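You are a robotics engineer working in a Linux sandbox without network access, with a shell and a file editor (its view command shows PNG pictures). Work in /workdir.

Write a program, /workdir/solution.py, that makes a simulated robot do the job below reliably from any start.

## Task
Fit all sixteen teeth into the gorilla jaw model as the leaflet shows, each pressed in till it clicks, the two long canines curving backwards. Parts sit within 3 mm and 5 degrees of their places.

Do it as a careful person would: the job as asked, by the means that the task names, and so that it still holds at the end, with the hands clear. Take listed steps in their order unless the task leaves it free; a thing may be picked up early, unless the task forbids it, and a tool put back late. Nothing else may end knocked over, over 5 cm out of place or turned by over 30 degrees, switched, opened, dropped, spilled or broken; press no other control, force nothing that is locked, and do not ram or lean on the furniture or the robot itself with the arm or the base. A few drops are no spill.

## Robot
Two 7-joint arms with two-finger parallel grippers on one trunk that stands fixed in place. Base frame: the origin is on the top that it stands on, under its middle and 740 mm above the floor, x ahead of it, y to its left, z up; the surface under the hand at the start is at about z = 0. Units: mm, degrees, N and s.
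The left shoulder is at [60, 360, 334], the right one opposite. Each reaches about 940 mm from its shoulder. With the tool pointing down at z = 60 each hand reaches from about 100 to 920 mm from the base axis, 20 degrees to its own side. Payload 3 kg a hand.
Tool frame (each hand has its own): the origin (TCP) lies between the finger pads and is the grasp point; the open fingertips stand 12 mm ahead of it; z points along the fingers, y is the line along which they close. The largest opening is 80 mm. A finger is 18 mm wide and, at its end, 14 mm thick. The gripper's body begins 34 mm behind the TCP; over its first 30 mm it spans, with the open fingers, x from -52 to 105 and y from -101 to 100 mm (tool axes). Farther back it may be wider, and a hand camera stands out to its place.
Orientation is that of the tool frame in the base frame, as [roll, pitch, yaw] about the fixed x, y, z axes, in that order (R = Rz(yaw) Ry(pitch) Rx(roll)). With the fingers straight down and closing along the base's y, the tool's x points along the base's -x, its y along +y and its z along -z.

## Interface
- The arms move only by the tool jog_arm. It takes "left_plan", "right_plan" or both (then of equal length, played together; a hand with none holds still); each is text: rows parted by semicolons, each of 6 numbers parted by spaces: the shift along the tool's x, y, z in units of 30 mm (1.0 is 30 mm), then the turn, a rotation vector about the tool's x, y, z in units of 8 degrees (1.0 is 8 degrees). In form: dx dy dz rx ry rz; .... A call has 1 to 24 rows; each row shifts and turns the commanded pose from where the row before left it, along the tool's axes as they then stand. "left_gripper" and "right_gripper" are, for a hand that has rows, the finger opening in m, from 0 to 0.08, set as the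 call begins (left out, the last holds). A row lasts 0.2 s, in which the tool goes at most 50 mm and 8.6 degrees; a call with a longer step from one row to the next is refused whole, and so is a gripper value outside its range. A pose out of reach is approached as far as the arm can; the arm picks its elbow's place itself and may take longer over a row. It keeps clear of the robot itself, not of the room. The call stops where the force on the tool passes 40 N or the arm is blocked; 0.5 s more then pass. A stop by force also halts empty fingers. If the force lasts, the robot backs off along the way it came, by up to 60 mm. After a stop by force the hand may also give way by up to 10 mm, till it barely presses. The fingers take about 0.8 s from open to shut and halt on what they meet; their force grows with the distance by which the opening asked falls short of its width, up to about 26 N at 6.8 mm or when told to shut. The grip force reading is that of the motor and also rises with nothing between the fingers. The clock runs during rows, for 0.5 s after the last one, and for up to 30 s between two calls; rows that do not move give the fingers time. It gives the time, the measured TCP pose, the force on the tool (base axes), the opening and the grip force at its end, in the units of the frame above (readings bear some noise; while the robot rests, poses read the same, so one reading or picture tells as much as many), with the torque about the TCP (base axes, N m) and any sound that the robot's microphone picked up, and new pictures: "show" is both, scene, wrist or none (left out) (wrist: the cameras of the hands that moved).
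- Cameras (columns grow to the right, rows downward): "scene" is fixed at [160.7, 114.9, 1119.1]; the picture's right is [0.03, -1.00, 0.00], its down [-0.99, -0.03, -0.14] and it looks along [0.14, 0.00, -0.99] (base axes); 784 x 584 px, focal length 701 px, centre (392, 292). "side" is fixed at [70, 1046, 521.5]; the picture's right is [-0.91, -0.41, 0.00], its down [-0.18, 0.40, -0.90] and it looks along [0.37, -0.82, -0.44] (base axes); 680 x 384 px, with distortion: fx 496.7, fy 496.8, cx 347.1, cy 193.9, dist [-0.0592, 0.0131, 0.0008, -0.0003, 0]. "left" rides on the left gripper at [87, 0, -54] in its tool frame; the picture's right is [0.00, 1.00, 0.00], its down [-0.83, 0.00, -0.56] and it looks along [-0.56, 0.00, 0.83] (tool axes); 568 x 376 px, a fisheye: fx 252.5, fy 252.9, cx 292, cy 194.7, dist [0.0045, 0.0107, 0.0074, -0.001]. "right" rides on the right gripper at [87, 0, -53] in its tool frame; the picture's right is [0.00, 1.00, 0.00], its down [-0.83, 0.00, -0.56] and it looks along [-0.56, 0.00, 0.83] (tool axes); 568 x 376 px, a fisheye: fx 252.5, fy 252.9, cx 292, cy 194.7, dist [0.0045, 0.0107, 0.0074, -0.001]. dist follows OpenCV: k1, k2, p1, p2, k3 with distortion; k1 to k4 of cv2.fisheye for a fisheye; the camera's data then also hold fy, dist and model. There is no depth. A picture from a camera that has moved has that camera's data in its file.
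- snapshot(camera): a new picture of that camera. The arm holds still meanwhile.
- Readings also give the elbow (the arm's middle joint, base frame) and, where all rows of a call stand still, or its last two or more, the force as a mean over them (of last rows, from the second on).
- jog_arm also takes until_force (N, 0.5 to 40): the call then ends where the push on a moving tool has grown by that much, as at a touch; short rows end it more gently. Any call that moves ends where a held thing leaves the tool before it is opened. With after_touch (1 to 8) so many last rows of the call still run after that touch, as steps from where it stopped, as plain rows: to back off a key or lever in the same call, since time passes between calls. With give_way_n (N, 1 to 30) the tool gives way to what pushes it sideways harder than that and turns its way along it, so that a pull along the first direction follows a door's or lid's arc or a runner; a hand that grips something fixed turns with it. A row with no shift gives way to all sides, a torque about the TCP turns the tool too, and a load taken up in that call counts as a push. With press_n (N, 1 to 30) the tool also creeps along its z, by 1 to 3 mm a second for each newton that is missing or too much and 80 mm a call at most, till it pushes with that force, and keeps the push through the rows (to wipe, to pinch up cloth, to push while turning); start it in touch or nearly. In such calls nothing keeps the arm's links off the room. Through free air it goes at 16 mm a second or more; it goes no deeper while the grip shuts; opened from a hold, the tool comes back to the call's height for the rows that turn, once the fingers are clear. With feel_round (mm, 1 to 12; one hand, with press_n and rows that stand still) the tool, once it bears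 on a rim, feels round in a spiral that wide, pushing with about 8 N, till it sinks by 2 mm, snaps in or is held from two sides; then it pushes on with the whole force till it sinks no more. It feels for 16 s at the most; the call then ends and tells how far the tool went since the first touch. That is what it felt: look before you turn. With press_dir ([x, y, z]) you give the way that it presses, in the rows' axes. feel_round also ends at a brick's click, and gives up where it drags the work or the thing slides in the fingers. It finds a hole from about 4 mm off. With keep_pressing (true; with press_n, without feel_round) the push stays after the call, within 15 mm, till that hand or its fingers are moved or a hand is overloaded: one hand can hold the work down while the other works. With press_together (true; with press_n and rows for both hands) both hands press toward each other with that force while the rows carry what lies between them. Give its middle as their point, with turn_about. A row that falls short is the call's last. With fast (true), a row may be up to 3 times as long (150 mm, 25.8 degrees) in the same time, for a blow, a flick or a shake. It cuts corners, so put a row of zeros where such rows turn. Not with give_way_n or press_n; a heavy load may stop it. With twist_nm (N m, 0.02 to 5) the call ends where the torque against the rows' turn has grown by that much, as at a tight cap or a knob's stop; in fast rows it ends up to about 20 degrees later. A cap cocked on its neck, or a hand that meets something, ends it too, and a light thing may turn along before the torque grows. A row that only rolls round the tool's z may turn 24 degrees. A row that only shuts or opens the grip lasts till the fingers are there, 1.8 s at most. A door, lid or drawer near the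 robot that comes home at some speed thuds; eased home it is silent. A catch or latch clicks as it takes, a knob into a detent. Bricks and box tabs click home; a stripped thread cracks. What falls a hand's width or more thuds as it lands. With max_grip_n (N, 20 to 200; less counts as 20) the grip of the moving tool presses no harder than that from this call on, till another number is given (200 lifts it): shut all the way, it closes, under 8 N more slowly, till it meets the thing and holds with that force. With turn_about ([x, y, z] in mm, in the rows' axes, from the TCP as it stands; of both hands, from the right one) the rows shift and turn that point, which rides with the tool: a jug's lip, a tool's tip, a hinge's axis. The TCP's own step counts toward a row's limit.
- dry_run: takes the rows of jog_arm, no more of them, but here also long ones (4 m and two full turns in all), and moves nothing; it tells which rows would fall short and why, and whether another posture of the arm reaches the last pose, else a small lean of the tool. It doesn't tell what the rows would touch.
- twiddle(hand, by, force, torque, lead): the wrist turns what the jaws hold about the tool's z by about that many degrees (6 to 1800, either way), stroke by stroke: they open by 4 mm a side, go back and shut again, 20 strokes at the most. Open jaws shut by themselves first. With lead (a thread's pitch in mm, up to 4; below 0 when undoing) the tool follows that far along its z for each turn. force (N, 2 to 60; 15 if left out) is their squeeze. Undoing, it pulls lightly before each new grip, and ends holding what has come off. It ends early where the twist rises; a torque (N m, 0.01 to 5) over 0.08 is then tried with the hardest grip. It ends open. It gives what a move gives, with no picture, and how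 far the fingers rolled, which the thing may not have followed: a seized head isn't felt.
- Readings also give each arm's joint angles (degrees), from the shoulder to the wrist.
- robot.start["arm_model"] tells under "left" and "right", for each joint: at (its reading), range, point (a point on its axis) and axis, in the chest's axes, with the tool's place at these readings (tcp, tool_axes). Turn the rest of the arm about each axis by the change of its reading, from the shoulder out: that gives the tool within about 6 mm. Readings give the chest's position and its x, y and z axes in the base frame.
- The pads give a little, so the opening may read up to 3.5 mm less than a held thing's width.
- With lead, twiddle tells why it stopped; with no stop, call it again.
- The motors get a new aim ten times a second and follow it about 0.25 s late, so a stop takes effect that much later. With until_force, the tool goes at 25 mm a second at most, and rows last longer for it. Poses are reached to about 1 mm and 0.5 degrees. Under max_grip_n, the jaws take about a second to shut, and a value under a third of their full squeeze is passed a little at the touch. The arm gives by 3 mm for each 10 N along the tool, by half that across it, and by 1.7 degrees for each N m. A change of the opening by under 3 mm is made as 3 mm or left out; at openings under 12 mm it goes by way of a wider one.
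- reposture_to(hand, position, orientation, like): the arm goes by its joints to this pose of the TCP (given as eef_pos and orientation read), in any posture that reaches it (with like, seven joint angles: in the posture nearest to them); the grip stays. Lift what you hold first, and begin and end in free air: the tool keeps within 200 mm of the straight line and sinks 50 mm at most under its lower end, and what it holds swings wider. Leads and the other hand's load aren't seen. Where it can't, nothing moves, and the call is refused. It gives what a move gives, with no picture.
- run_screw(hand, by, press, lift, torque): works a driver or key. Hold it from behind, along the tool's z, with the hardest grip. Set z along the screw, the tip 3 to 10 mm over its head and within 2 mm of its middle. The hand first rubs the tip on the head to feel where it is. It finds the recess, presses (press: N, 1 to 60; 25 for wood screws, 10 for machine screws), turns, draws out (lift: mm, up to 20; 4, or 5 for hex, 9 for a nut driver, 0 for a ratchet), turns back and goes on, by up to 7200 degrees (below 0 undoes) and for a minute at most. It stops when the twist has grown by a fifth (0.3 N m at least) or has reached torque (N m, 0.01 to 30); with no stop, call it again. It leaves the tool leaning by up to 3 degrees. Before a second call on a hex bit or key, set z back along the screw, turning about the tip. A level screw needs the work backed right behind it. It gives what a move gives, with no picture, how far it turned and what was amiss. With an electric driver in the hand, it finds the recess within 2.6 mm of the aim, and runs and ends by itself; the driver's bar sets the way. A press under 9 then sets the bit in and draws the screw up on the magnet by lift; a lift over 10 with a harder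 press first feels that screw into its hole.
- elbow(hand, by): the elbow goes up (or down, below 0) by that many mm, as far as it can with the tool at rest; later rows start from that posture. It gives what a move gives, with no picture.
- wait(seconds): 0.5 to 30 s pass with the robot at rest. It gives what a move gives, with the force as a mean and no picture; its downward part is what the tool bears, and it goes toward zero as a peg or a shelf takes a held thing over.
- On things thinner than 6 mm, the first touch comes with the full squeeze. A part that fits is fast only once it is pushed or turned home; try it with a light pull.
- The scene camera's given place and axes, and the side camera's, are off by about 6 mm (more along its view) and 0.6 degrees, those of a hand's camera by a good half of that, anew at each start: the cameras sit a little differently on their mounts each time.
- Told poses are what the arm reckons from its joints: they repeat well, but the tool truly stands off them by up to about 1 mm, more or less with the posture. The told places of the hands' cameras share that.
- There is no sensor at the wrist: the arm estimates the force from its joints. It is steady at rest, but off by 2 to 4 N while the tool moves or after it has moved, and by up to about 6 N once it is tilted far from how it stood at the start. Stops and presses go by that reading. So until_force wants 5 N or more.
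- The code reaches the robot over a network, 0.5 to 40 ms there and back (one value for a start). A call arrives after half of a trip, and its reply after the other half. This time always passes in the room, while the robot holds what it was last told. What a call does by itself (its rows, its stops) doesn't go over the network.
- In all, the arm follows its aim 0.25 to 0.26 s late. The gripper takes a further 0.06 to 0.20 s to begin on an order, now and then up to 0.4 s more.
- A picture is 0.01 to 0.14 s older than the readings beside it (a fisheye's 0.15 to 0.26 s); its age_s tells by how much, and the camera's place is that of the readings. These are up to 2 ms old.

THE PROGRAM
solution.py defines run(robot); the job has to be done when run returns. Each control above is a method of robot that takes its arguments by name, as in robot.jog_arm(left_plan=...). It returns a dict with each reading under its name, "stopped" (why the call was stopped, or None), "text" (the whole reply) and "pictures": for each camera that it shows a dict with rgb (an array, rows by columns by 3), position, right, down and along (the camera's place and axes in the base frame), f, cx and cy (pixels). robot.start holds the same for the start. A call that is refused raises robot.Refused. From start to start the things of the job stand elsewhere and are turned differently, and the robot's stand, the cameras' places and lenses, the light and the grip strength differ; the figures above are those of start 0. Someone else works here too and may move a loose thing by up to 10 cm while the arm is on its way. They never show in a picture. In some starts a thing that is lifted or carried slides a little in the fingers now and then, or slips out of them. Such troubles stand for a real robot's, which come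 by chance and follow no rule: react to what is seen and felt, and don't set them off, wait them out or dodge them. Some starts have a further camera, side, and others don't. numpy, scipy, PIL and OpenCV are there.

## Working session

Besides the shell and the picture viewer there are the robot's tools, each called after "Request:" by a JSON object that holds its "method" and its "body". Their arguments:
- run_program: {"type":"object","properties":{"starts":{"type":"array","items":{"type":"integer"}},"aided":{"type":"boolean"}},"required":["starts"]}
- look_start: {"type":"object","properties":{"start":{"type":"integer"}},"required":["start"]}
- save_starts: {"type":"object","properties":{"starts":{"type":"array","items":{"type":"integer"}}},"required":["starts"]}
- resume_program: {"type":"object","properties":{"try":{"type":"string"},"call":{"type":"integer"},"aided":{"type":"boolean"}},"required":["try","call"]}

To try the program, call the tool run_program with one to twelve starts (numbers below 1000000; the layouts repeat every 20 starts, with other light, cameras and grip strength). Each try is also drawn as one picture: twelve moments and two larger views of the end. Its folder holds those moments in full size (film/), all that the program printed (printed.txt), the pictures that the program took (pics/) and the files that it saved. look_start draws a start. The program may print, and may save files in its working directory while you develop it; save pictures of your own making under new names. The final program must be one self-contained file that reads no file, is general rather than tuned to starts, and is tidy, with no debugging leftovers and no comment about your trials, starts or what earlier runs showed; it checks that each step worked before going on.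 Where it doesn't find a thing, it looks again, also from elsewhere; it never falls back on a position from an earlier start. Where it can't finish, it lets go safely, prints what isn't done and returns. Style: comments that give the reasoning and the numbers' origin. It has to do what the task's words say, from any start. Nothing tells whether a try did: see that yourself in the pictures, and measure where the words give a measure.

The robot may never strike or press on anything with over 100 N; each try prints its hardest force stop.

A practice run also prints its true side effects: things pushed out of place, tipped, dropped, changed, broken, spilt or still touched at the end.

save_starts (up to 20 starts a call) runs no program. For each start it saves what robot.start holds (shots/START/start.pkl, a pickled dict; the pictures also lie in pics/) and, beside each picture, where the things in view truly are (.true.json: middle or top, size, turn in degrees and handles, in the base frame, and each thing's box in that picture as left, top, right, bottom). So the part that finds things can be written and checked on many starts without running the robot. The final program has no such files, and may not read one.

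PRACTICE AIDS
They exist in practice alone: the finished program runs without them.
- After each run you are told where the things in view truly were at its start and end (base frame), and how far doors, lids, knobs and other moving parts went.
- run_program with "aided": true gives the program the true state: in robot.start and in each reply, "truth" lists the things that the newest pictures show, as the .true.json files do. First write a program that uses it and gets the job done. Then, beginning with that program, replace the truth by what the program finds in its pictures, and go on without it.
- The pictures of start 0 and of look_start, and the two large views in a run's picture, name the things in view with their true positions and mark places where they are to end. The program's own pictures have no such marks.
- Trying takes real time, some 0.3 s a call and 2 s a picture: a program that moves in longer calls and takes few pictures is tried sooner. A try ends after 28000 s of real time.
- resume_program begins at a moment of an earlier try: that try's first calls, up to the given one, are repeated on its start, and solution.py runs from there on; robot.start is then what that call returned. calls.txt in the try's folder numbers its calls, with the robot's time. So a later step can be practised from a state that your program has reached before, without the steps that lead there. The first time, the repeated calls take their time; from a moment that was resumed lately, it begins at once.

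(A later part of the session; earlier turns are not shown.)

```bash
cd /workdir; cat src/h_job.py
```

```text
# ---------------------------------------------------------------- the job

TOUCH = 10.  # N; the force reading is off by up to 6 N with nothing touched


def find_held(view, guess, R, p, gap):
    """The tooth in a hand at this pose, for it may have slid or turned between the pads."""
    # In the fingers' shade a crown may look black, and its sides can't be told from the pads.
    side, view = np.array([[[-60, gap / 2 - 2, -40], [60, 60, 60]]]), copy(view)
    view.hand, view.evidence = [(R, p, side), (R @ rz(180), p, side)], view.evidence + view.shows["dark"][..., None]
    ray = unit(guess.middle - view.p)
    axes = np.c_[ray, R[:, 1], np.cross(ray, R[:, 1])]

    def rated(start, spread):
        tooth, met = fit_tooth(view, start, spread, axes=axes, reaches=(8, 6, 4, 3, 2))
        total, mean = Sketch(view, tooth).support(view.evidence)
        slid = np.hypot(length(tooth.middle - guess.middle) / 30, length(turn_of(tooth.R @ guess.R.T)) / 60)
        return total * met * np.exp(-slid ** 2) * (mean > .2), met, tooth

    # A picture tells little of depth and pitch, so the grip is believed as long as the outline agrees with it.
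    score, met, tooth = rated(guess, (.6, 1, 2, 3, 1, 2))
    if met > .75 and score > 0 and length(tooth.middle - guess.middle) < 2.5:
        return tooth
    starts = [guess.turned(turn(roll * guess.R[:, 2]), guess.p).turned(turn(pitch * R[:, 1]), guess.middle)
              .moved(np.eye(3), R @ (x, 0, z)) for x, z, pitch, roll in itertools.product(
                  range(-12, 13, 4), range(-8, 13, 4), range(-45, 46, 15), (0, -40, 40))]
    starts = [guess, tooth] + sorted(starts, key=lambda start: -Sketch(view, start).support(view.evidence)[0])[:8]
    score, met, tooth = max([(1.1 * score, met, tooth)] + [rated(start, (3, 1, 3, 3, 8, 3)) for start in starts],
                            key=lambda option: option[0])
    if score <= 0 or met < .45:
        raise Setback(f"the {guess.kind} doesn't show in the hand")
    return tooth


class Job:
    def __init__(self, robot):
        self.robot, readings = robot, dict(robot.start)
        self.arms = [Arm(robot, name, readings) for name in ("left", "right")]
        self.world = self.planner = None
        self.lost = dict.fromkeys(ORDER, 0)  # teeth that even a search of the whole table didn't turn up
        self.hints = []  # where a tooth was last seen before it went missing

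    # ------------------------------------------------------------ going about

    @staticmethod
    def rise(arm):
        R, p = arm.aim
        high = arm.above(R, p)
        if length((high - p)[:2]) > 1 and p[2] < TRAVEL - HOVER:  # straight out of its place first
            arm.reach(R, p + HOVER * UP)
        if p[2] < TRAVEL - 1:
            arm.reach(R, high)

    def travel(self, stop):
        """Up, and over to the place above a stop. The other arm waits aside."""
        for arm in sorted(self.arms, key=lambda arm: arm is stop.arm):
            goal = stop if arm is stop.arm else arm.rest
            high = arm.above(goal.R, goal.p)
            if length(arm.aim[1] - high) > 3 or length(turn_of(arm.aim[0].T @ goal.R)) > 1:
                self.rise(arm)
                *detour, last = self.planner.route(arm, goal.q)
                for q in detour:
                    arm.swing(q)
                arm.swing(last, (goal.R, high))

    def hover(self, stop, height):
        """Come to at least this height over a stop and take a picture. Empty fingers open wide, out of the view."""
        self.travel(stop)
        gap = None if stop.arm.load else 80.
        boxes = hand_boxes(0, gap or stop.gap)
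        obstacles, p = self.world.obstacles(stop.tooth), stop.p + height * UP
        while p[2] < TRAVEL and hand_room(obstacles, boxes, stop.R, p) < 5:
            p = p + 10 * UP
        stop.arm.reach(stop.R, p, gap=gap, rest=3)  # the rest is for the picture, which is up to 0.26 s old
        return stop.arm.look()

    def look_at(self, point, arms, distance=250., azimuth=0., slope=85.):
        """A picture of a point, from as near this direction as an arm can go."""
        stops = [Stop(*looking(point, distance + back, azimuth + aside, slope - flatter),
                      abs(aside) / 15 + flatter / 8 + back / 20)
                 for aside in range(-150, 181, 30) for flatter in (0, 15, 30) for back in (0, 60)]
        stop = self.planner.best([stop for stop in stops if stop.p[2] >= TRAVEL], arms)
        if stop is None:
            raise Setback("no arm can look there")
        return self.hover(stop, 0.)

    # ------------------------------------------------------------ seeing

    def survey(self):
        """Find the fixtures in the scene picture, then everything more exactly with the hands."""
        for arm in self.arms:  # over the leaflet, which is 260 mm high, and aside
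            arm.reach(arm.aim[0], np.r_[arm.aim[1][:2], 380.])
        for arm in self.arms:
            p = PARK * (1, arm.side, 1)
            arm.swing(arm.solve(DOWN[None], p[None])[0][0], (DOWN, p))
        scene = View(self.robot.snapshot(camera="scene")["pictures"]["scene"])
        jaw = Jaw(*search(scene, Jaw, (400, 0), (280, 450), range(0, 360, 3), 4)[:2], Jaw.SOCKETS)
        racks = [Rack(*search(scene, Rack, (400, jaw.p[1] + arm.side * 330), (280, 260), range(0, 180, 3), 4)[:2], [])
                 for arm in self.arms]
        leaflet = Leaflet(*search(scene, Leaflet, (580, 0), (160, 450), range(-20, 21, 2), 5)[:2], [])
        self.world = world = World(jaw, racks, leaflet)
        world.widen(scene)
        if "side" in self.robot.start["pictures"]:
            x, y, z = self.robot.start["pictures"]["side"]["position"]
            world.furniture = np.vstack([world.furniture, post(x, y, 50, z + 40)])
        self.planner = Planner(world, self.arms)
        for arm, rack in zip(self.arms, racks):
            self.survey_side(arm, rack)

    def survey_side(self, arm, rack):
        """Look at the jaw and a rack from all round; their rims also tell how the camera sits on the hand."""
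        world, jaw = self.world, self.world.jaw
        views = [self.look_at(jaw.p + 50 * UP, [arm], 230, azimuth * arm.side, slope)
                 for azimuth, slope in ((0, 70), (-70, 60), (60, 80))]
        before = jaw.p
        jaw.yaw, jaw.p, _ = search(views[0], Jaw, jaw.p, (36, 36), jaw.yaw + np.arange(-4, 5), 1.5)
        arm.mount = adjust(views, [(jaw, jaw.holes)], world.solids, arm.mount)[0]
        if arm is self.arms[0]:  # the scene camera errs alike for all that it shows
            for fixture in (world.leaflet, *world.racks):
                fixture.p = fixture.p + (jaw.p - before) * (1, 1, 0)
        views.append(self.look_at(rack.p, [arm], 290))
        rack.yaw, rack.p, _ = search(views[-1], Rack, rack.p, (36, 36), rack.yaw + np.arange(-4, 5), 1.5)
        adjust(views[-1:], [(rack, [])], world.solids)
        rack.holes = read_holes(views[-1], rack)
        # From over its corners, for a rack hides the teeth that lie against it.
        views += [self.look_at(rack.p + (x, y * arm.side, 0), [arm], 270)
                  for x, y in ((90, -130), (-70, -130), (-70, 130), (90, 130))]
        arm.mount, met = adjust(views, [(jaw, jaw.holes), (rack, rack.holes)], world.solids, arm.mount, 3., (3, 2, 2))
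        if (met[:, 1] < .6 * met[:, 0]).any():
            raise Setback("the jaw or a rack isn't where it seemed to be")
        for view in views:
            world.take_in(view)

    def refresh(self, view, fixture, point):
        """Refit a fixture to its rims near a point. False where they don't show as they should."""
        holes = [hole for hole in self.world.empty(fixture)
                 if length(fixture.local(point)[:2] - (hole.x, hole.y)) < 90]
        before = fixture.yaw, fixture.p
        (seen, met), = adjust([view], [(fixture, holes)], self.world.solids, loose=2., reaches=(5, 4, 3, 2))[1]
        if seen < 8 or met < .55 * seen:
            fixture.yaw, fixture.p = before
        return seen < 8 or met >= .55 * seen

    def find_again(self, fixture, arms):
        """Look for a fixture that seems to have been moved, by 10 cm at the most. True if it has been."""
        view, before = self.look_at(fixture.p + fixture.TOP * UP, arms, 330), fixture.place(fixture.BLOCKS[0])
        if not self.refresh(view, fixture, fixture.p):
            fixture.yaw, fixture.p, _ = search(view, type(fixture), fixture.p, (130, 130),
                                               fixture.yaw + np.arange(-40, 41, 2), 2)
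            adjust([view], [(fixture, self.world.empty(fixture))], self.world.solids)
        self.world.take_in(view)
        return length(fixture.place(fixture.BLOCKS[0]) - before).max() > 4

    def follow(self, view, point, search_lost=True):
        """Keep up with the fixtures near a point: they are light, and a finger or somebody may have moved them."""
        lost = [fixture for fixture in self.world.fixtures
                if fixture.covers(point, 45) and not self.refresh(view, fixture, point)]
        if search_lost and any([self.find_again(fixture, self.arms) for fixture in lost]):
            raise Setback("a rack or the jaw has been moved")

    def missing(self, kind):
        """How many teeth of a kind are neither fitted nor known to be anywhere."""
        return len(self.world.open_sockets(kind)) - sum(t.kind == kind and t.trust > .3 for t in self.world.teeth)

    def seek(self, azimuth=0.):
        """Look at all that is doubtful, where a tooth was lost, and then everywhere, till none is missing."""
        world, looked = self.world, []
        everywhere = list(grid(np.linspace(260, world.edge - 150, 3), np.arange(-600, 601, 200), [0]))
        while any(self.missing(kind) > self.lost[kind] for kind in ORDER):
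            doubtful = [t.middle for t in world.teeth if t.trust <= .3] + [s[:3] for s in world.strays]
            here = (self.hints or [world.jaw.p])[-1]
            points = [(p, 200.) for p in sorted(doubtful, key=lambda p: length(p - here))] + [
                (p, 300.) for p in self.hints[::-1] + sorted(everywhere, key=lambda p: length(p - here))]
            points = [(p, d) for p, d in points if all(length((p - q)[:2]) > 30 or d < e for q, e in looked)]
            if not points:
                break
            looked.append(points[0])
            with suppress(Setback):  # a place that can't be looked at is left out
                point, distance = points[0]
                view = self.look_at(point, self.arms, distance, azimuth)
                self.follow(view, point)
                world.take_in(view)
        self.hints, self.lost = [], {kind: max(self.missing(kind), 0) for kind in ORDER}

    def inspect(self):
        """See from above that every tooth that clicked is in its socket; if not, that socket is open again."""
        world, jaw = self.world, self.world.jaw
        view = self.look_at(jaw.p + jaw.TOP * UP, self.arms, 230)
        self.follow(view, jaw.p)
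        for socket in list(world.fitted):
            rows, columns, labels = Sketch(view, jaw.seated(socket)).pixels()
            if view.shows["ivory"][rows, columns][labels == LABELS.index("ivory")].mean() < .25:
                world.fitted.remove(socket)

    # ------------------------------------------------------------ taking and bringing

    @staticmethod
    def is_over(stop):
        R, p = stop.arm.aim
        return length((stop.p - p)[:2]) < 15 and length(turn_of(stop.R.T @ R)) < 20

    def approach(self, stop, plan):
        """Bring a hand over a tooth. plan gives the possible stops for it, and is asked again after a close look."""
        world = self.world
        for look in range(4):
            tooth, view = stop.tooth, self.hover(stop, HOVER)
            self.follow(view, tooth.p, search_lost=look == 0)
            if view.plain(tooth, world.solids() + world.pale_solids()) > .6:  # else the last picture has to do
                tooth.trust = 0.
            world.take_in(view)
            same = [t for t in world.teeth
                    if t.kind == tooth.kind and length(t.middle - tooth.middle) < 14 and t.trust > .3]
            if not same:
                self.hints.append(tooth.middle)
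                raise Setback(f"the {tooth.kind} isn't where it was")
            self.planner.daring = 1.
            stop = min(plan(same[0]), key=self.planner.effort, default=None)
            if stop is None:
                raise Setback(f"from close by, there is no room to take the {tooth.kind}")
            if self.is_over(stop):
                stop.arm.reach(stop.R, np.r_[stop.p[:2], stop.arm.aim[1][2]], gap=stop.gap, rest=4)
                return stop
        raise Setback(f"the plan for the {tooth.kind} doesn't settle")

    def take(self, stop):
        arm, tooth = stop.arm, stop.tooth
        arm.reach(stop.R, stop.p, until_force=TOUCH)
        width = arm.grip(0)
        self.world.teeth.remove(tooth)
        self.hints.append(tooth.middle)
        arm.load = stop
        if not min(2 * tooth.shape.half.min(), stop.hold.width) - 5 < width < stop.hold.width + 3:
            arm.release(stop.gap)
            self.world.teeth.append(replace(tooth, trust=0.))
            raise Setback(f"the fingers missed the {tooth.kind}")

    def bring(self, take, targets):
        """Carry the held tooth over the best target and aim there from a picture; gives the stop to go down to."""
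        arm, kind = take.arm, take.tooth.kind
        stop = self.planner.best(list(targets(take.hold)), [arm])
        for _ in range(4):
            if stop is None:
                raise Setback(f"the {kind} can't be brought anywhere as it is held")
            # With its tip 25 mm over the rim, the root doesn't hide the hole from the camera.
            view = self.hover(stop, 25 + SHAPES[kind].depth - stop.drop)
            if not arm.holding():
                raise Setback(f"the {kind} slipped out")
            R, p = arm.pose()
            held = find_held(view, arm.load.hold.tooth(kind, R, p), R, p, arm.read("finger_gap"))
            hold = Hold(held.R.T @ R, (p - held.p) @ held.R, take.hold.width)
            arm.load, view.hand[-1] = replace(take, hold=hold), held.solid(.5)
            if not self.refresh(view, stop.fixture, stop.tooth.p):
                self.find_again(stop.fixture, [arm])
            stop = self.planner.best(list(targets(hold)), [arm])
            if stop and self.is_over(stop):
                return stop
        raise Setback(f"the aim for the {kind} doesn't settle")

    @staticmethod
    def enter(stop, short):
        """Lower a root into its hole, to this much short of the stop.

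        Where the tip meets the rim, it is tried nearer the camera and farther from it:
        that is the way in which a picture errs most. A tip finds its hole from 2.4 mm off.
        """
        arm, along = stop.arm, unit(stop.R[:, 0] * (1, 1, 0))
        rim = stop.p[2] - stop.drop + stop.tooth.shape.depth  # the TCP's height at which the tip is level with it
        for aside in (0, 3, -3, 6, -6):
            p = stop.p + aside * along
            arm.reach(stop.R, np.r_[p[:2], max(arm.aim[1][2], rim + 5)])
            arm.move(stop.R, p + short * UP, until_force=TOUCH)
            if not arm.holding():
                break
            if arm.pose()[1][2] < rim - 5:
                return
            arm.reach(stop.R, np.r_[p[:2], max(arm.aim[1][2], rim) + 5])
        raise Setback(f"the {stop.tooth.kind}'s root didn't find the hole")

    def leave(self, stop):
        """Let go of the tooth at a stop. It is looked at again before it is next taken."""
        failures = stop.arm.load.tooth.failures
        stop.arm.release(stop.gap)
        self.world.teeth.append(replace(stop.tooth, trust=.5, failures=failures))

    def stand_up(self, take, targets):
        """From lying to standing in a rack."""
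        self.take(take)
        stop = self.bring(take, targets)
        self.enter(stop, 0.)
        self.leave(stop)

    def fit(self, take, targets):
        """From standing to its socket."""
        self.take(take)
        stop = self.bring(take, targets)
        arm, clicks = stop.arm, stop.arm.clicks
        self.enter(stop, 3.)
        # The arm is a spring of 3 mm for each 10 N, so steps of 2 mm raise the push by 7 N each.
        # A socket takes up to 25 N, and the reading may be 6 N off.
        for _ in range(14):
            if arm.clicks > clicks or arm.read("contact_force")[2] > 32 or not arm.holding():
                break
            if arm.shift(-2 * UP, step=1.)["stopped"]:
                break
        arm.move(*arm.pose())  # take the push off before the fingers let go
        if arm.clicks == clicks:
            self.leave(stop)
            raise Setback(f"the {take.tooth.kind} didn't click")
        arm.release(stop.gap)
        self.world.fitted.append(stop.hole)

    def shift(self, take, targets):
        """From a tight place to a clearing."""
        self.take(take)
        stop = self.planner.best(list(targets(take.hold)), [take.arm])
        if stop is None:
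            raise Setback(f"no clearing is in reach of the {take.tooth.kind}")
        self.set_down(stop)

    def drag(self, stop):
        """Out of a corner, under the fingertips: their rubber holds it better than the mat does."""
        arm, tooth = stop.arm, stop.tooth
        arm.move(stop.R, stop.p - 3 * UP, until_force=TOUCH)
        arm.shift(stop.way, step=2., press_n=TOUCH)
        arm.shift(30 * UP)
        arm.aim = arm.pose()  # pressing has moved it
        self.world.teeth.remove(tooth)
        self.world.teeth.append(replace(tooth.moved(np.eye(3), stop.way / 2), trust=0.))  # to be looked at

    def set_down(self, stop):
        arm = stop.arm
        self.travel(stop)
        arm.reach(stop.R, stop.p + HOVER * UP)
        if not arm.holding():
            raise Setback("the tooth slipped out")
        arm.move(stop.R, stop.p, until_force=TOUCH)
        self.leave(stop)

    def let_go(self):
        """Put back what a hand still holds; or note where it fell."""
        for arm in [arm for arm in self.arms if arm.load]:
            arm.grip(0)  # a stop may have halted the empty fingers
            if arm.holding():
                self.set_down(arm.load)
            else:
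                self.hints.append(arm.aim[1] * (1, 1, 0))
                arm.load = None

    # ------------------------------------------------------------ the whole

    def moves(self, kind):
        """Groups of moves that bring a tooth of this kind nearer its socket, the more direct ones first.

        A move is a tooth, what gives the stops to begin it with, and what carries it out from one of them.
        """
        world, planner = self.world, self.planner

        def carry(tooth, finish, holds, targets):
            return tooth, lambda seen: planner.pairs(seen, holds, targets, self.arms), partial(finish, targets=targets)

        def clear(tooth):
            return carry(tooth, self.shift, level_holds, partial(spot_stops, planner.spots(tooth)))

        yield [clear(tooth) for tooth in world.teeth if tooth.floor == Jaw.TOP]  # fallen across the sockets
        teeth = [tooth for tooth in world.teeth if tooth.kind == kind]
        yield [carry(tooth, self.fit, upright_holds, partial(planner.socket_stops, kind))
               for tooth in teeth if tooth.tilt < 30]
        seats = planner.seats(kind)
        yield [carry(tooth, self.stand_up, upright_holds if tooth.tilt < 30 else leaning_holds,
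                     partial(rack_stops, seats)) for tooth in teeth if tooth.tilt < 135]
        yield [(tooth, planner.drags, self.drag) for tooth in teeth if tooth.tilt >= 135]  # on its cusps: it topples
        # A tooth in a tight place is moved to a clearing; failing that, one that may be in its way.
        others = [other for other in world.teeth if other not in teeth
                  and (other.floor or any(length(other.middle - tooth.middle) < 60 for tooth in teeth))]
        lying = [tooth for group in (teeth, others) for tooth in sorted(group, key=lambda tooth: tooth.failures)
                 if tooth.tilt >= 30 and (seats or tooth.floor)]
        for tooth in lying:
            yield [clear(tooth)]
        for tooth in lying:
            yield [(tooth, planner.drags, self.drag)]

    def advance(self, kind):
        """Make the best move for this kind. False where there is none."""
        self.planner.daring = 0.
        for patience in (4, 9):  # a tooth that keeps failing waits till all else has been tried
            for group in self.moves(kind):
                options = [(stop, plan, move) for tooth, plan, move in group
                           if tooth.failures < patience for stop in plan(tooth)]
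                if options:
                    stop, plan, move = min(options, key=lambda option: option[0].cost + option[0].tooth.failures)
                    stop.tooth.failures += 1
                    move(self.approach(stop, plan))
                    self.hints, self.planner.doubt = [], 0
                    return True
        return False

    def fit_all(self, kind):
        searches = 0
        for _ in range(60):
            try:
                self.let_go()
                if not self.world.open_sockets(kind):
                    self.inspect()
                    if not self.world.open_sockets(kind):
                        return
                self.seek(120. * searches)
                if not self.advance(kind):
                    searches += 1
                    if searches == 3:
                        return
                    self.lost[kind] = 0
                    for tooth in self.world.teeth:  # nothing can be done as things seem: look afresh
                        tooth.trust *= tooth.kind != kind
            except Setback as setback:
                print(f"Beginning anew: {setback}.")
                self.planner.rethink()

    def persist(self, step):
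        """Try a step up to three times."""
        for _ in range(3):
            try:
                step()
                return True
            except Setback as setback:
                print(f"Trying again: {setback}.")
        return False

    def run(self):
        if not self.persist(self.survey):
            print("Not done: the jaw and the racks weren't found, so no tooth is fitted.")
            return
        for kind in ORDER:
            self.fit_all(kind)
        self.persist(self.let_go)
        for arm in self.arms:
            self.persist(partial(self.travel, arm.rest))
        undone = [socket.kind for socket in self.world.jaw.holes if socket not in self.world.fitted]
        print(f"Not done: {', '.join(undone)}." if undone else "All sixteen teeth have clicked home.")


def run(robot):
    Job(robot).run()
```

```bash
cd /workdir; cat src/c_view.py src/d_fix.py
```

```text
# ---------------------------------------------------------------- pictures

# Colours as log(R/G), log(B/G) and log brightness, each less the mat's own: that
# takes out the light and the camera's cast. Mean and spread of each material.
PALETTE = [
    ("mat", (0, 0, -.1), (.03, .035, .3)),
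    ("rack", (-.13, .33, -.25), (.07, .06, .3)),
    ("gum", (.65, .14, 0), (.15, .07, .3)),
    ("dark", (.12, .15, -1.1), (.15, .15, .35)),
    ("grey", (.16, .15, .1), (.03, .025, .35)),
    ("ivory", (.18, .07, .25), (.035, .04, .3)),
    ("ivory", (.14, -.04, -.4), (.04, .04, .35)),  # in shade, lit by the mat
    ("root", (.28, -.16, .05), (.05, .08, .3)),
    ("root", (.23, -.22, -.35), (.05, .06, .3)),
    ("yellow", (.33, -.55, -.1), (.06, .2, .3)),
    ("green", (-.22, -.2, -.4), (.12, .08, .3)),
    ("blue", (-.3, .5, -.5), (.1, .1, .3)),
    ("red", (.8, -.02, -.4), (.2, .08, .3)),
]
TIPS = ("yellow", "green", "blue", "red")
LABELS = ("none", "under", "ivory", "root") + TIPS


def colours(rgb):
    logs = np.log(cv2.GaussianBlur(rgb, (0, 0), .6) + 8)  # the 8 quiets the grain of dark pixels
    return np.dstack([logs[..., 0] - logs[..., 1], logs[..., 2] - logs[..., 1], logs.mean(-1)])


def mat_colour(rgb):
    """The commonest greenish colour in a picture that looks down on the table."""
    pixels = colours(rgb)[::4, ::4].reshape(-1, 3)
    pixels = pixels[(pixels[:, 0] < -.02) & (pixels[:, 1] < -.02) & (pixels[:, 2] > 3.7)]  # greenish and lit
    if len(pixels) < 100:
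        raise Setback("the picture shows next to nothing of the mat")
    mat = np.median(pixels, 0)
    for _ in range(3):
        mat = np.median(pixels[np.argsort(length(pixels[:, :2] - mat[:2]))[:len(pixels) // 2]], 0)
    return mat


def classify(rgb, mat):
    """For each material, how likely each pixel is to show it."""
    pixels, odds = colours(rgb), {}
    for name, mean, spread in PALETTE:
        off = (pixels - np.float32(mat + mean)) / np.float32(spread)
        density = (1 + np.einsum("ijk,ijk->ij", off, off) / 5) ** -4 / np.float32(np.prod(spread))  # long-tailed
        odds[name] = odds.get(name, 0) + density
    total = sum(odds.values())
    return {name: value / total for name, value in odds.items()}


def sample(image, uv):
    uv = uv.astype(np.float32)
    return cv2.remap(image, uv[..., 0], uv[..., 1], cv2.INTER_LINEAR)


def blocked(eye, points, solids):
    """Which points lie behind or inside the solids, each a pose and boxes in its frame."""
    hit = np.zeros(len(points), bool)
    for R, p, boxes in solids:
        start = (eye - p) @ R
        shares = (boxes[:, :, None] - start) / ((points - eye) @ R + 1e-9)
        enter, leave = shares.min(1).max(-1), shares.max(1).min(-1)
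        hit |= ((enter < leave) & (enter < .99) & (leave > 0)).any(0)
    return hit


class View:
    """A picture with its camera. mount is the camera's shift and turn from its told place."""

    def __init__(self, picture, mount=np.zeros(6), mat=None):
        self.rgb = picture["rgb"].astype(np.float32)
        self.told_p = np.array(picture["position"], float)
        self.told_R = Rotation.from_matrix(np.c_[picture["right"], picture["down"], picture["along"]]).as_matrix()
        self.focal = np.array([picture["f"], picture.get("fy", picture["f"])])
        self.centre = np.array([picture["cx"], picture["cy"]])
        self.fisheye = np.r_[picture["dist"][::-1], 1] if picture.get("model") == "fisheye" else None
        self.remount(mount)
        self.mat = mat_colour(self.rgb) if mat is None else mat
        self.shows = shows = classify(self.rgb, self.mat)
        self.hand = []  # the hand's own solids, where it is in the picture
        # What a pixel says for (above 0) or against each label of a drawn tooth. Another tooth
        # colour counts little against it, for blur mixes them, and so does a rack, which may hide it.
        tips = sum(shows[name] for name in TIPS)
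        base = .7 * (shows["ivory"] + shows["root"] + shows["rack"] + shows["grey"]) - 1
        self.evidence = np.dstack([0 * base, 0 * base] + [base + .7 * tips + 1.3 * shows[n] for n in LABELS[2:4]]
                                  + [base - 2 * tips + 6 * shows[n] for n in TIPS])

    def remount(self, mount):
        self.R, self.p = self.told_R @ turn(mount[3:]), self.told_p + self.told_R @ mount[:3]

    def project(self, points):
        local = (points - self.p) @ self.R
        if self.fisheye is None:
            return local[..., :2] / local[..., 2:] * self.focal + self.centre
        radius = length(local[..., :2]) + 1e-9
        angle = np.arctan2(radius, local[..., 2])
        scale = angle * np.polyval(self.fisheye, angle * angle) / radius
        return local[..., :2] * scale[..., None] * self.focal + self.centre

    def ray(self, uv):
        flat = (uv - self.centre) / self.focal
        radius = length(flat)[..., None] + 1e-9
        angle = np.arctan(radius) if self.fisheye is None else radius
        for _ in range(0 if self.fisheye is None else 6):
            angle = radius / np.polyval(self.fisheye, angle * angle)
        return np.concatenate([flat / radius * np.sin(angle), np.cos(angle)], -1) @ self.R.T

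    def on_level(self, uv, z):
        ray = self.ray(uv)
        return self.p + ray * (z - self.p[2]) / np.minimum(ray[..., 2:], -1e-3)

    def sight(self, points):
        """Pixels per mm."""
        return self.focal[0] / length(points - self.p)

    def frames(self, points, margin=6):
        uv, (height, width) = self.project(points), self.rgb.shape[:2]
        inside = ((uv > margin) & (uv < np.array([width, height]) - margin)).all(-1)
        if self.fisheye is not None:  # the image circle's rim, and the hand's body at the bottom
            inside &= (length(uv - self.centre) < 275 - margin) & (uv[..., 1] < .9 * height - margin)
        return inside

    def plain(self, tooth, solids):
        """The share of a tooth's crown that is in plain view."""
        points = tooth.skin()[tooth.shape.skin[:, 2] > 2][::4]
        return (self.frames(points) & ~blocked(self.p, points, solids + self.hand)).mean()

    def slopes(self, points, normals):
        """How far each point's pixel goes along its normal for a step along x, y and z."""
        return ((self.project(points[:, None] + .01 * np.eye(3)) - self.project(points)[:, None])
                * normals[:, None]).sum(-1) / .01

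    def scan(self, image, uv, normals, reach):
        """The image along short lines across an edge, in quarter pixels, with 3 px extra each end."""
        return sample(image, uv[:, None] + np.arange(-4 * reach - 12, 4 * reach + 13)[:, None] / 4 * normals[:, None])


def peaks(strength, gate):
    """On each scan line, the offset (px) and strength of the best step that the gate lets pass."""
    rows, middle = np.arange(len(strength)), strength.shape[1] // 2
    best = (strength * gate)[:, 12:-12].argmax(1) + 12
    for _ in range(4):  # the gate only picks the step; its place is the strength's own peak
        best = best + np.sign(strength[rows, best + 1] - strength[rows, best - 1]).astype(int) * (
            np.maximum(strength[rows, best + 1], strength[rows, best - 1]) > strength[rows, best])
    before, top, after = (strength[rows, best + i] for i in (-1, 0, 1))
    fine = np.clip((before - after) / np.minimum(2 * (before - 2 * top + after), -1e-6), -1, 1)
    return (best - middle + fine) / 4, np.where(top >= np.maximum(before, after), top * gate[rows, best], 0)


def steps_in(profile):
    """Change per pixel along scan lines."""
    return 4 * ndimage.gaussian_filter1d(profile, 2.5, axis=1, order=1)


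def edge_weight(off, reach):
    """Edges are good to about half a pixel; those far off are likely something else's."""
    return 4 / (1 + (off / (.25 * reach)) ** 2)


# ---------------------------------------------------------------- finding teeth

def draw(shape, uv, eye_z, size):
    """Labels of a tooth whose vertices fall on uv, far pieces first, and each piece's outline."""
    order = (shape.tip, "root", "ivory") if eye_z > 0 else (
        (shape.tip, "ivory", "under", "root") if eye_z > shape.vertices[0, 2] else ("ivory", "under", "root", shape.tip))
    image, hulls = np.zeros(size[::-1], np.uint8), []
    for depth, name in enumerate(order):
        for colour, first, last in zip(shape.colours, shape.starts, shape.starts[1:]):
            if colour == name:
                hull = cv2.convexHull(uv[first:last].astype(np.float32), returnPoints=False)[:, 0] + first
                cv2.fillConvexPoly(image, np.round(uv[hull] * 16).astype(np.int32), LABELS.index(name), shift=4)
                hulls.append((hull, LABELS.index(name), [0] + [LABELS.index(n) for n in order[:depth]]))
    return image, hulls


class Sketch:
    """A tooth as a view would show it, drawn three times as fine as the picture."""

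    def __init__(self, view, tooth):
        self.view, self.tooth = view, tooth
        self.points = tooth.shape.vertices @ tooth.R.T + tooth.p
        self.uv = view.project(self.points)
        self.corner = np.floor(self.uv.min(0)) - 4
        size = (3 * (self.uv.max(0) - self.corner + 4)).astype(int)
        self.image, self.hulls = draw(tooth.shape, 3 * (self.uv - self.corner), (view.p - tooth.p) @ tooth.R[:, 2], size)

    def pixels(self):
        """Rows, columns and labels of the picture's pixels that it covers."""
        rows, columns = np.nonzero(self.image[::3, ::3])
        labels = self.image[3 * rows, 3 * columns]
        rows, columns = rows + int(self.corner[1]), columns + int(self.corner[0])
        keep = (rows >= 0) & (rows < self.view.rgb.shape[0]) & (columns >= 0) & (columns < self.view.rgb.shape[1])
        return rows[keep], columns[keep], labels[keep]

    def support(self, evidence):
        """The evidence for it, summed (in square mm) and as a mean."""
        values = evidence[self.pixels()]
        return values.sum() / self.view.sight(self.tooth.p) ** 2, values.sum() / max(len(values), 1)

    def edges(self, reach, solids):
        """Points on its visible borders, their normals, the way to the picture's edge, and if there is one."""
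        def label_at(uv):
            return self.image[tuple(np.round(3 * (uv - self.corner)).astype(int).T[::-1])]

        found = []
        for hull, label, behind in self.hulls:
            sides = self.uv[np.roll(hull, -1)] - self.uv[hull]
            run = np.cumsum(length(sides))
            marks = np.arange(1, run[-1], 2.5)
            i = np.searchsorted(run, marks)
            share = 1 - (run[i] - marks)[:, None] / length(sides[i])[:, None]
            uv, normals = self.uv[hull[i]] + share * sides[i], unit(sides[i])[:, ::-1] * (1, -1)
            seen = ((label_at(uv - .8 * normals) == label) & np.isin(label_at(uv + .5 * normals), behind)
                    & (label_at(uv + 2 * normals) != label) & (label > 1))
            points = self.points[hull[i]] * (1 - share) + self.points[np.roll(hull, -1)[i]] * share
            found.append((points[seen], normals[seen], np.full(seen.sum(), label)))
        points, normals, labels = map(np.concatenate, zip(*found))
        view = self.view
        seen = view.frames(points, 3) & ~blocked(view.p, points, solids)
        points, normals, labels = points[seen], normals[seen], labels[seen]
        if not len(points):
            return points, normals, np.zeros(0), np.zeros(0, bool)
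        uv = view.project(points)
        colour = view.scan(view.rgb, uv, normals, reach)
        grey = colour.mean(-1, keepdims=True)  # hue counts more: shadows change only the grey
        strength = length(steps_in(np.concatenate([grey, 2.5 * (colour - grey)], -1)))
        own = np.zeros_like(strength)
        for label in set(labels):
            these = labels == label
            own[these] = view.scan(view.shows[LABELS[label]], uv[these], normals[these], reach)
        # A true border has the piece's colour 2 px inside and something else 2 px outside.
        off, strength = peaks(strength, (.3 + np.roll(own, 8, 1)) * (1.3 - np.roll(own, -8, 1)) / 1.69)
        return points, normals, off, strength > 1.5


def fit_tooth(view, guess, spread, solids=(), axes=np.eye(3), reaches=(5, 4, 3, 2, 2)):
    """Move a tooth till its outline lies on the picture's edges.

    spread tells how far it may be from the guess, along and about the axes.
    Returns the tooth and the share of its outline that has an edge within a pixel or 0.6 mm.
    """
    tooth, frame = guess, np.kron(np.eye(2), axes)
    prior = frame @ np.diag(1 / np.square(spread)) @ frame.T
    for reach in reaches:
        points, normals, off, found = Sketch(view, tooth).edges(reach, [*solids, *view.hand])
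        slopes = view.slopes(points, normals)
        J = np.hstack([slopes, np.radians(np.cross(points - tooth.middle, slopes))])
        weight = found * edge_weight(off, reach) / 4  # neighbouring points err alike: four count as one
        back = np.r_[guess.middle - tooth.middle, turn_of(guess.R @ tooth.R.T)]
        change = np.linalg.solve(prior + J.T @ (J * weight[:, None]), prior @ back + J.T @ (weight * off))
        met = (found & (abs(off) < max(1, .6 * view.sight(tooth.p)))).sum() / max(len(off), 15)
        tooth = tooth.turned(turn(change[3:]), tooth.middle).moved(np.eye(3), change[:3])
    return tooth, met


LYING = (8, 8, .8, 5, 5, 20)      # only its place on the floor and its heading are open
STANDING = (1, 1, .4, 3, 3, 3)    # the play of a tooth in its hole
FAINT = .65                       # pixels per mm under which the kinds can't be told apart


class Finder:
    """Finds lying teeth by comparing the picture with drawings of every way that they can lie."""
    CELL, SIDE, SHIFT = 2., 41, 6  # drawings of 41 cells of 2 mm hold a canine; they slide 6 cells each way

    def __init__(self):
        self.poses, self.banks = [], {}
        for kind, shape in SHAPES.items():
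            for (tilt, roll), heading in itertools.product(shape.rests, range(0, 360, 15)):
                R = rz(heading) @ rx(tilt) @ rz(roll)
                p = -shape.waist * R[:, 2] * (1, 1, 0) - (shape.vertices @ R[2]).min() * UP
                self.poses.append(Tooth(kind, R, p))

    def bank(self, slope):
        """The drawings as seen along +y, looking down by slope."""
        if slope not in self.banks:
            axes, images = rx(-90 - slope), []
            for tooth in self.poses:
                uv = (tooth.shape.vertices @ tooth.R.T + tooth.p - tooth.middle) @ axes[:, :2] / self.CELL
                images.append(draw(tooth.shape, uv + self.SIDE // 2, -axes[:, 2] @ tooth.R[:, 2], (self.SIDE,) * 2)[0])
            self.banks[slope] = (np.array(images)[:, None] == np.arange(2, len(LABELS))[:, None, None]).reshape(
                len(images), -1).astype(np.float32)
        return self.banks[slope]

    def guesses(self, view, evidence, pixel, floor):
        """The drawings that best explain the picture round a pixel, as teeth on that floor."""
        ray = view.ray(pixel)
        facing, slope = rz(bearing(ray) - 90), np.degrees(np.arcsin(-ray[2]))
        axes = (facing @ rx(-90 - slope))[:, :2]
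        cells = np.arange(-(self.SIDE // 2) - self.SHIFT, self.SIDE // 2 + self.SHIFT + 1) * self.CELL
        plane = view.on_level(pixel, floor + 12) + np.dstack(np.meshgrid(cells, cells)) @ axes.T
        uv = view.project(plane)
        patch = np.array([sample(np.ascontiguousarray(evidence[..., i]), uv) for i in range(2, len(LABELS))])
        windows = np.lib.stride_tricks.sliding_window_view(patch, (self.SIDE, self.SIDE), (1, 2))
        count = 2 * self.SHIFT + 1
        scores = windows.transpose(1, 2, 0, 3, 4).reshape(count * count, -1) @ self.bank(15 * round(slope / 15)).T
        picked = []
        for i in np.argsort(-scores.max(0)):
            tooth = self.poses[i]
            if len(picked) == 5 or scores[:, i].max() < .6 * scores.max():
                break
            # A few unlike ones: no more than three of a kind, and none that only differs by a step in heading.
            alike = [t for t in picked if t.kind == tooth.kind]
            if len(alike) < 3 and all(length(turn_of(facing @ tooth.R @ t.R.T)) > 32 for t in alike):
                row, column = np.array(divmod(scores[:, i].argmax(), count)) + self.SIDE // 2
                middle = view.on_level(uv[row, column], floor + tooth.middle[2])
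                picked.append(replace(tooth.moved(facing, middle - tooth.middle), floor=floor))
        return picked

    def find(self, view, world, known):
        """The loose teeth in a view, save the known ones, and balls for what looks like tooth but fits none."""
        evidence, solids, teeth, strays = view.evidence.copy(), world.solids(), [], []
        left = cv2.morphologyEx(np.uint8(view.shows["ivory"] > .5), cv2.MORPH_OPEN, np.ones((3, 3))) > 0
        points = view.on_level(np.argwhere(left)[:, ::-1], 0)
        pale = world.pale_solids()
        before = [tooth.solid(2) for tooth in world.teeth if view.plain(tooth, pale) > .5]  # ivory on ivory
        left[left] = (world.on_table(points) & (view.sight(points) > FAINT) & view.frames(points)
                      & ~blocked(view.p, points, view.hand)
                      & (~blocked(view.p, points, pale) | blocked(view.p, points, before)))

        def explain(tooth):
            rows, columns, _ = Sketch(view, tooth).pixels()
            evidence[rows, columns] = np.minimum(evidence[rows, columns], -.2)
            covered = np.zeros(left.shape, np.uint8)
            covered[rows, columns] = 1
            left[cv2.dilate(covered, np.ones((5, 5))) > 0] = False

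        for tooth in known:
            explain(tooth)
        for _ in range(40):
            untried = np.uint8(left)
            for stray in strays:
                cv2.circle(untried, np.int32(view.project(stray[:3])).tolist(), int(stray[3] * view.sight(stray[:3])), 0, -1)
            # Begin at the thickest patch of ivory; even an incisor on its side is 10 mm wide.
            depth = cv2.distanceTransform(untried, cv2.DIST_L2, 3)
            if depth.max() < 2.5:
                break
            pixel = np.array(np.unravel_index(depth.argmax(), depth.shape)[::-1])
            floors = world.floors(view, pixel)
            spot = view.on_level(pixel, max(floors) + 12)
            if depth.max() > 3 * view.sight(spot):
                lying = [t for t in world.teeth if t.tilt >= 30 and blocked(view.p, view.on_level(pixel[None], 0), [t.solid(2)])]
                lying += [guess for floor in floors for guess in self.guesses(view, evidence, pixel, floor)]
                options = [(guess, STANDING) for guess in world.standing(view, pixel)] + [(t, LYING) for t in lying]
                tooth = self.best_fit(view, evidence, options, world, solids)
                if tooth is None:
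                    strays.append(np.r_[spot, depth.max() / view.sight(spot) + 4])
                    continue
                teeth.append(tooth)
                explain(tooth)
                strays = [stray for stray in strays if length(stray[:3] - spot) > 45]  # these may make sense now
            left &= cv2.circle(np.zeros(left.shape, np.uint8), pixel.tolist(), int(depth.max()) + 2, 1, -1) == 0
        return teeth, strays

    @staticmethod
    def best_fit(view, evidence, options, world, solids):
        best, best_score = None, 0
        for guess, spread in options:
            tooth, met = fit_tooth(view, guess, spread, solids, reaches=(4, 3, 2, 2))
            total, mean = Sketch(view, tooth).support(evidence)
            if mean > .3 and met > .5 and total * met > best_score and world.has_room(tooth):
                best, best_score = tooth, total * met
                tooth.trust = float(view.sight(tooth.p) * met ** 2 * view.plain(tooth, solids) ** 2)
        return best
# ---------------------------------------------------------------- finding the jaw, the racks and the leaflet

class Leaflet(Fixture):
    """An A3 board on a stand. Origin in the middle of its foot; it leans back along x by 30 degrees or a little more."""
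    HALF, DEPTH = np.array([0, 215]), 215.
    SKIN = np.vstack([grid(np.linspace(0, 300, 21), np.linspace(-215, 215, 30)) @ [[.5, 0, .866], [0, 1, 0]],
                      [(x, y, z) for x, y, z in grid(np.arange(20, DEPTH, 15), [-215, 215], np.arange(0, 260, 15))
                       if z < 1.73 * x]])


def inside(xy, low, high, margin=0):
    return ((xy > np.array(low)[:2] - margin) & (xy < np.array(high)[:2] + margin)).all(-1)


def stencils(sort):
    """What to expect from above: rows of height, materials, and weights for points round the origin."""
    def solid(blocks, rim):
        return lambda xy: (2 * np.any([inside(xy, *b) for b in blocks], 0)
                           - 1. * np.any([inside(xy, *b, rim) for b in blocks], 0))

    if sort is Rack:
        top = solid(Rack.BLOCKS, 15)
        return [(Rack.TOP, ["rack"], lambda xy: top(xy) - 4 * (abs(xy[..., None, :] - Rack.PLACES).max(-1) < 6).any(-1))]
    if sort is Jaw:
        gums, sockets = solid(Jaw.BLOCKS[1:4], 12), np.array([(hole.x, hole.y) for hole in Jaw.SOCKETS])
        return [(Jaw.TOP, ["gum", "ivory"], lambda xy: gums(xy) * (abs(xy[..., None, :] - sockets).max(-1) > 10).all(-1)),
                (Jaw.PLATE, ["dark"], lambda xy: .5 * solid(Jaw.BLOCKS[:1], 15)(xy) * ~inside(xy, (-70, -115), (70, 130)))]
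    return [(0, ["grey", "ivory", "dark", "root", "gum"],
             lambda xy: 2 * inside(xy, (0, -212), (80, 212)) - 1. * inside(xy, (-40, -260), (80, 260)))]


def search(view, sort, centre, reach, yaws, cell):
    """Slide a fixture's stencils over the picture: its yaw, place and the share of a perfect match."""
    size = int((length(sort.HALF) + (60 if sort is Leaflet else 15)) / cell)
    near = np.dstack(np.meshgrid(*[np.arange(-size, size + 1) * cell] * 2))
    far = np.dstack(np.meshgrid(*[np.arange(-size - int(r / cell), size + int(r / cell) + 1) * cell + c
                                  for r, c in zip(reach, centre)]))
    layers = []
    for height, names, weights in stencils(sort):
        points = np.dstack([far, np.full(far.shape[:2], height)])
        shown = sample(sum(view.shows[name] for name in names), view.project(points))
        layers.append((np.float32((2 * shown - 1) * view.frames(points)), np.float32(weights(near))))
    perfect, best = sum(abs(stencil).sum() for _, stencil in layers), (-np.inf,)
    for yaw in yaws:
        spin = cv2.getRotationMatrix2D((size, size), -float(yaw), 1)
        score = sum(cv2.matchTemplate(image, cv2.warpAffine(stencil, spin, stencil.shape), cv2.TM_CCORR)
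                    for image, stencil in layers)
        row, column = np.unravel_index(score.argmax(), score.shape)
        best = max(best, (score.max() / perfect, yaw, *far[row + size, column + size]))
    return best[1], np.array([best[2], best[3], 0]), best[0]


def border(x, y, half, z, count, share):
    """Points on the straight middles of a rectangle's sides, and their outward normals."""
    normals = np.repeat([[1., 0, 0], [-1, 0, 0], [0, 1, 0], [0, -1, 0]], count, 0)
    along = np.tile(np.linspace(-share, share, count), 4)[:, None] * abs(normals[:, [1, 0, 2]])
    return (normals + along) * np.r_[half, 0] + (x, y, z), normals


def hole_border(fixture, hole):
    half = SHAPES[hole.kind].socket + fixture.PLAY
    return border(hole.x, hole.y, half[::-1] if hole.yaw else half, fixture.TOP, 3, .5)


def scan_border(view, fixture, points, normals, mix, reach, solids, far_only=False):
    """The visible ones of these border points, their normals in the picture, and the steps across them.

    mix is the blend of red, green and blue that rises outwards there.
    """
    placed, outward = fixture.place(points), normals @ rz(fixture.yaw).T
    uv = view.project(placed)
    across = unit(view.project(placed + .1 * np.cross(UP, outward)) - uv)[:, ::-1] * (1, -1)
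    scale = ((view.project(placed + .1 * outward) - uv) * across).sum(1) / .1
    seen = view.frames(placed) & (abs(scale) > .6) & ~blocked(view.p, placed + UP, solids + view.hand)
    if far_only:  # a near edge borders on its own side wall and hardly shows
        seen &= ((view.p - placed) * outward).sum(1) < 0
    across = (across * np.sign(scale)[:, None])[seen]
    if not seen.any():
        return points[seen], across, np.zeros((0, 8 * reach + 25))
    return points[seen], across, steps_in(view.scan(view.rgb, uv[seen], across, reach) @ np.float32(mix))


def fixture_edges(view, fixture, holes, reach, solids):
    """Points on a fixture's rims, their normals, the way to the picture's edge, and if there is one."""
    rack = isinstance(fixture, Rack)
    found = [scan_border(view, fixture, *border(0, 0, fixture.HALF - .3, fixture.BLOCKS[0, 1, 2], 14, .9),
                         (.5, .5, -1) if rack else (0, 1, 0), reach, solids, far_only=True)]
    if holes:
        rims = map(np.vstack, zip(*[hole_border(fixture, hole) for hole in holes]))
        found.append(scan_border(view, fixture, *rims, (0, .5, .5) if rack else (1, 0, 0), reach, solids))
    points, normals, strength = map(np.concatenate, zip(*found))
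    off, strength = peaks(strength, np.ones_like(strength))
    return fixture.place(points), normals, off, strength > 3


def read_holes(view, rack):
    """Each hole of a rack is made for one kind of tooth, lengthwise or across: tell them by their size."""
    holes, radii = [], np.arange(2, 16, .25)
    starts, outward = border(0, 0, np.zeros(2), Rack.TOP, 1, 0)
    lines = starts[:, None, None] + outward[:, None, None] * radii[:, None] + np.cross(outward, UP)[
        :, None, None] * np.array([-2, 0, 2])[:, None, None]
    for x, y in Rack.PLACES:
        points = rack.place(lines + (x, y, 0)).reshape(12, -1, 3)
        uv = view.project(points)
        if (not view.frames(points).all() or blocked(view.p, points[:, -1], view.hand).any()
                or sample(view.shows["ivory"], uv).mean() > .1):
            continue  # out of the picture, or a tooth stands in it
        rise = steps_in(sample(view.rgb[..., 2], uv).reshape(4, 3, -1).mean(1))
        half = radii[rise.argmax(1)].reshape(2, 2).mean(1) - Rack.PLAY + .5  # the lit rim makes them look smaller
        holes.append(min((Hole(kind, x, y, yaw) for kind in ORDER for yaw in (0, 90)),
                         key=lambda hole: length(SHAPES[hole.kind].socket - (half[::-1] if hole.yaw else half))))
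    return holes


def adjust(views, fixtures, solids, mount=None, loose=20., reaches=(6, 4, 3, 2, 2)):
    """Move fixtures till their rims lie on the pictures' edges; given a mount, refine that too.

    fixtures pairs each with its empty holes; loose is how far they may be off. Returns
    the mount and, for each fixture, how many rim points were looked at and how many met.
    """
    first = np.array([[*f.p, f.yaw] for f, _ in fixtures]).ravel()
    count, calibrate = len(first), mount is not None
    # Unknowns: x, y, z and yaw of each fixture, the mount, and for each view the arm's
    # error of about half a mm. The mount's spread is the stated one; a fixture's height is
    # known, but the arm's idea of it is not.
    spread = np.r_[np.tile([loose, loose, .3 if calibrate else .7, loose / 3], len(fixtures)),
                   np.array([4, 4, 4, .5, .5, .5]) if calibrate else np.full(6, 1e-3),
                   np.tile([.5, .5, .5, .06, .06, .06] if calibrate else np.full(6, 1e-3), len(views))]
    state = np.zeros(len(spread))
    state[2:count:4] = first[2::4]
    state[count:count + 6] = mount if calibrate else 0
    for reach in reaches:
        H, g, met = np.diag(spread ** -2.), -state / spread ** 2, np.zeros((len(fixtures), 2))
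        for (j, view), (i, (fixture, holes)) in itertools.product(enumerate(views), enumerate(fixtures)):
            own = slice(count + 6 * j + 6, count + 6 * j + 12)
            if calibrate:
                view.remount(state[count:count + 6] + state[own])
            points, normals, off, found = fixture_edges(view, fixture, holes, reach, solids())
            slopes, J = view.slopes(points, normals), np.zeros((len(points), len(state)))
            J[:, 4 * i:4 * i + 4] = np.c_[slopes, np.radians(np.cross(points - fixture.p, slopes)[:, 2])]
            J[:, count:count + 6] = J[:, own] = -np.c_[slopes @ view.R,
                                                       np.radians(np.cross(points - view.p, slopes)) @ view.R]
            weight = found * edge_weight(off, reach) / 3  # the three points of a side err alike
            H += J.T @ (J * weight[:, None])
            g += J.T @ (weight * off)
            met[i] += len(off), (found & (abs(off) < 1)).sum()
        change = np.linalg.solve(H, g)
        state += change
        for (fixture, _), step in zip(fixtures, change[:count].reshape(-1, 4)):
            fixture.p, fixture.yaw = fixture.p + step[:3], fixture.yaw + step[3]
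    return state[count:count + 6], met
```

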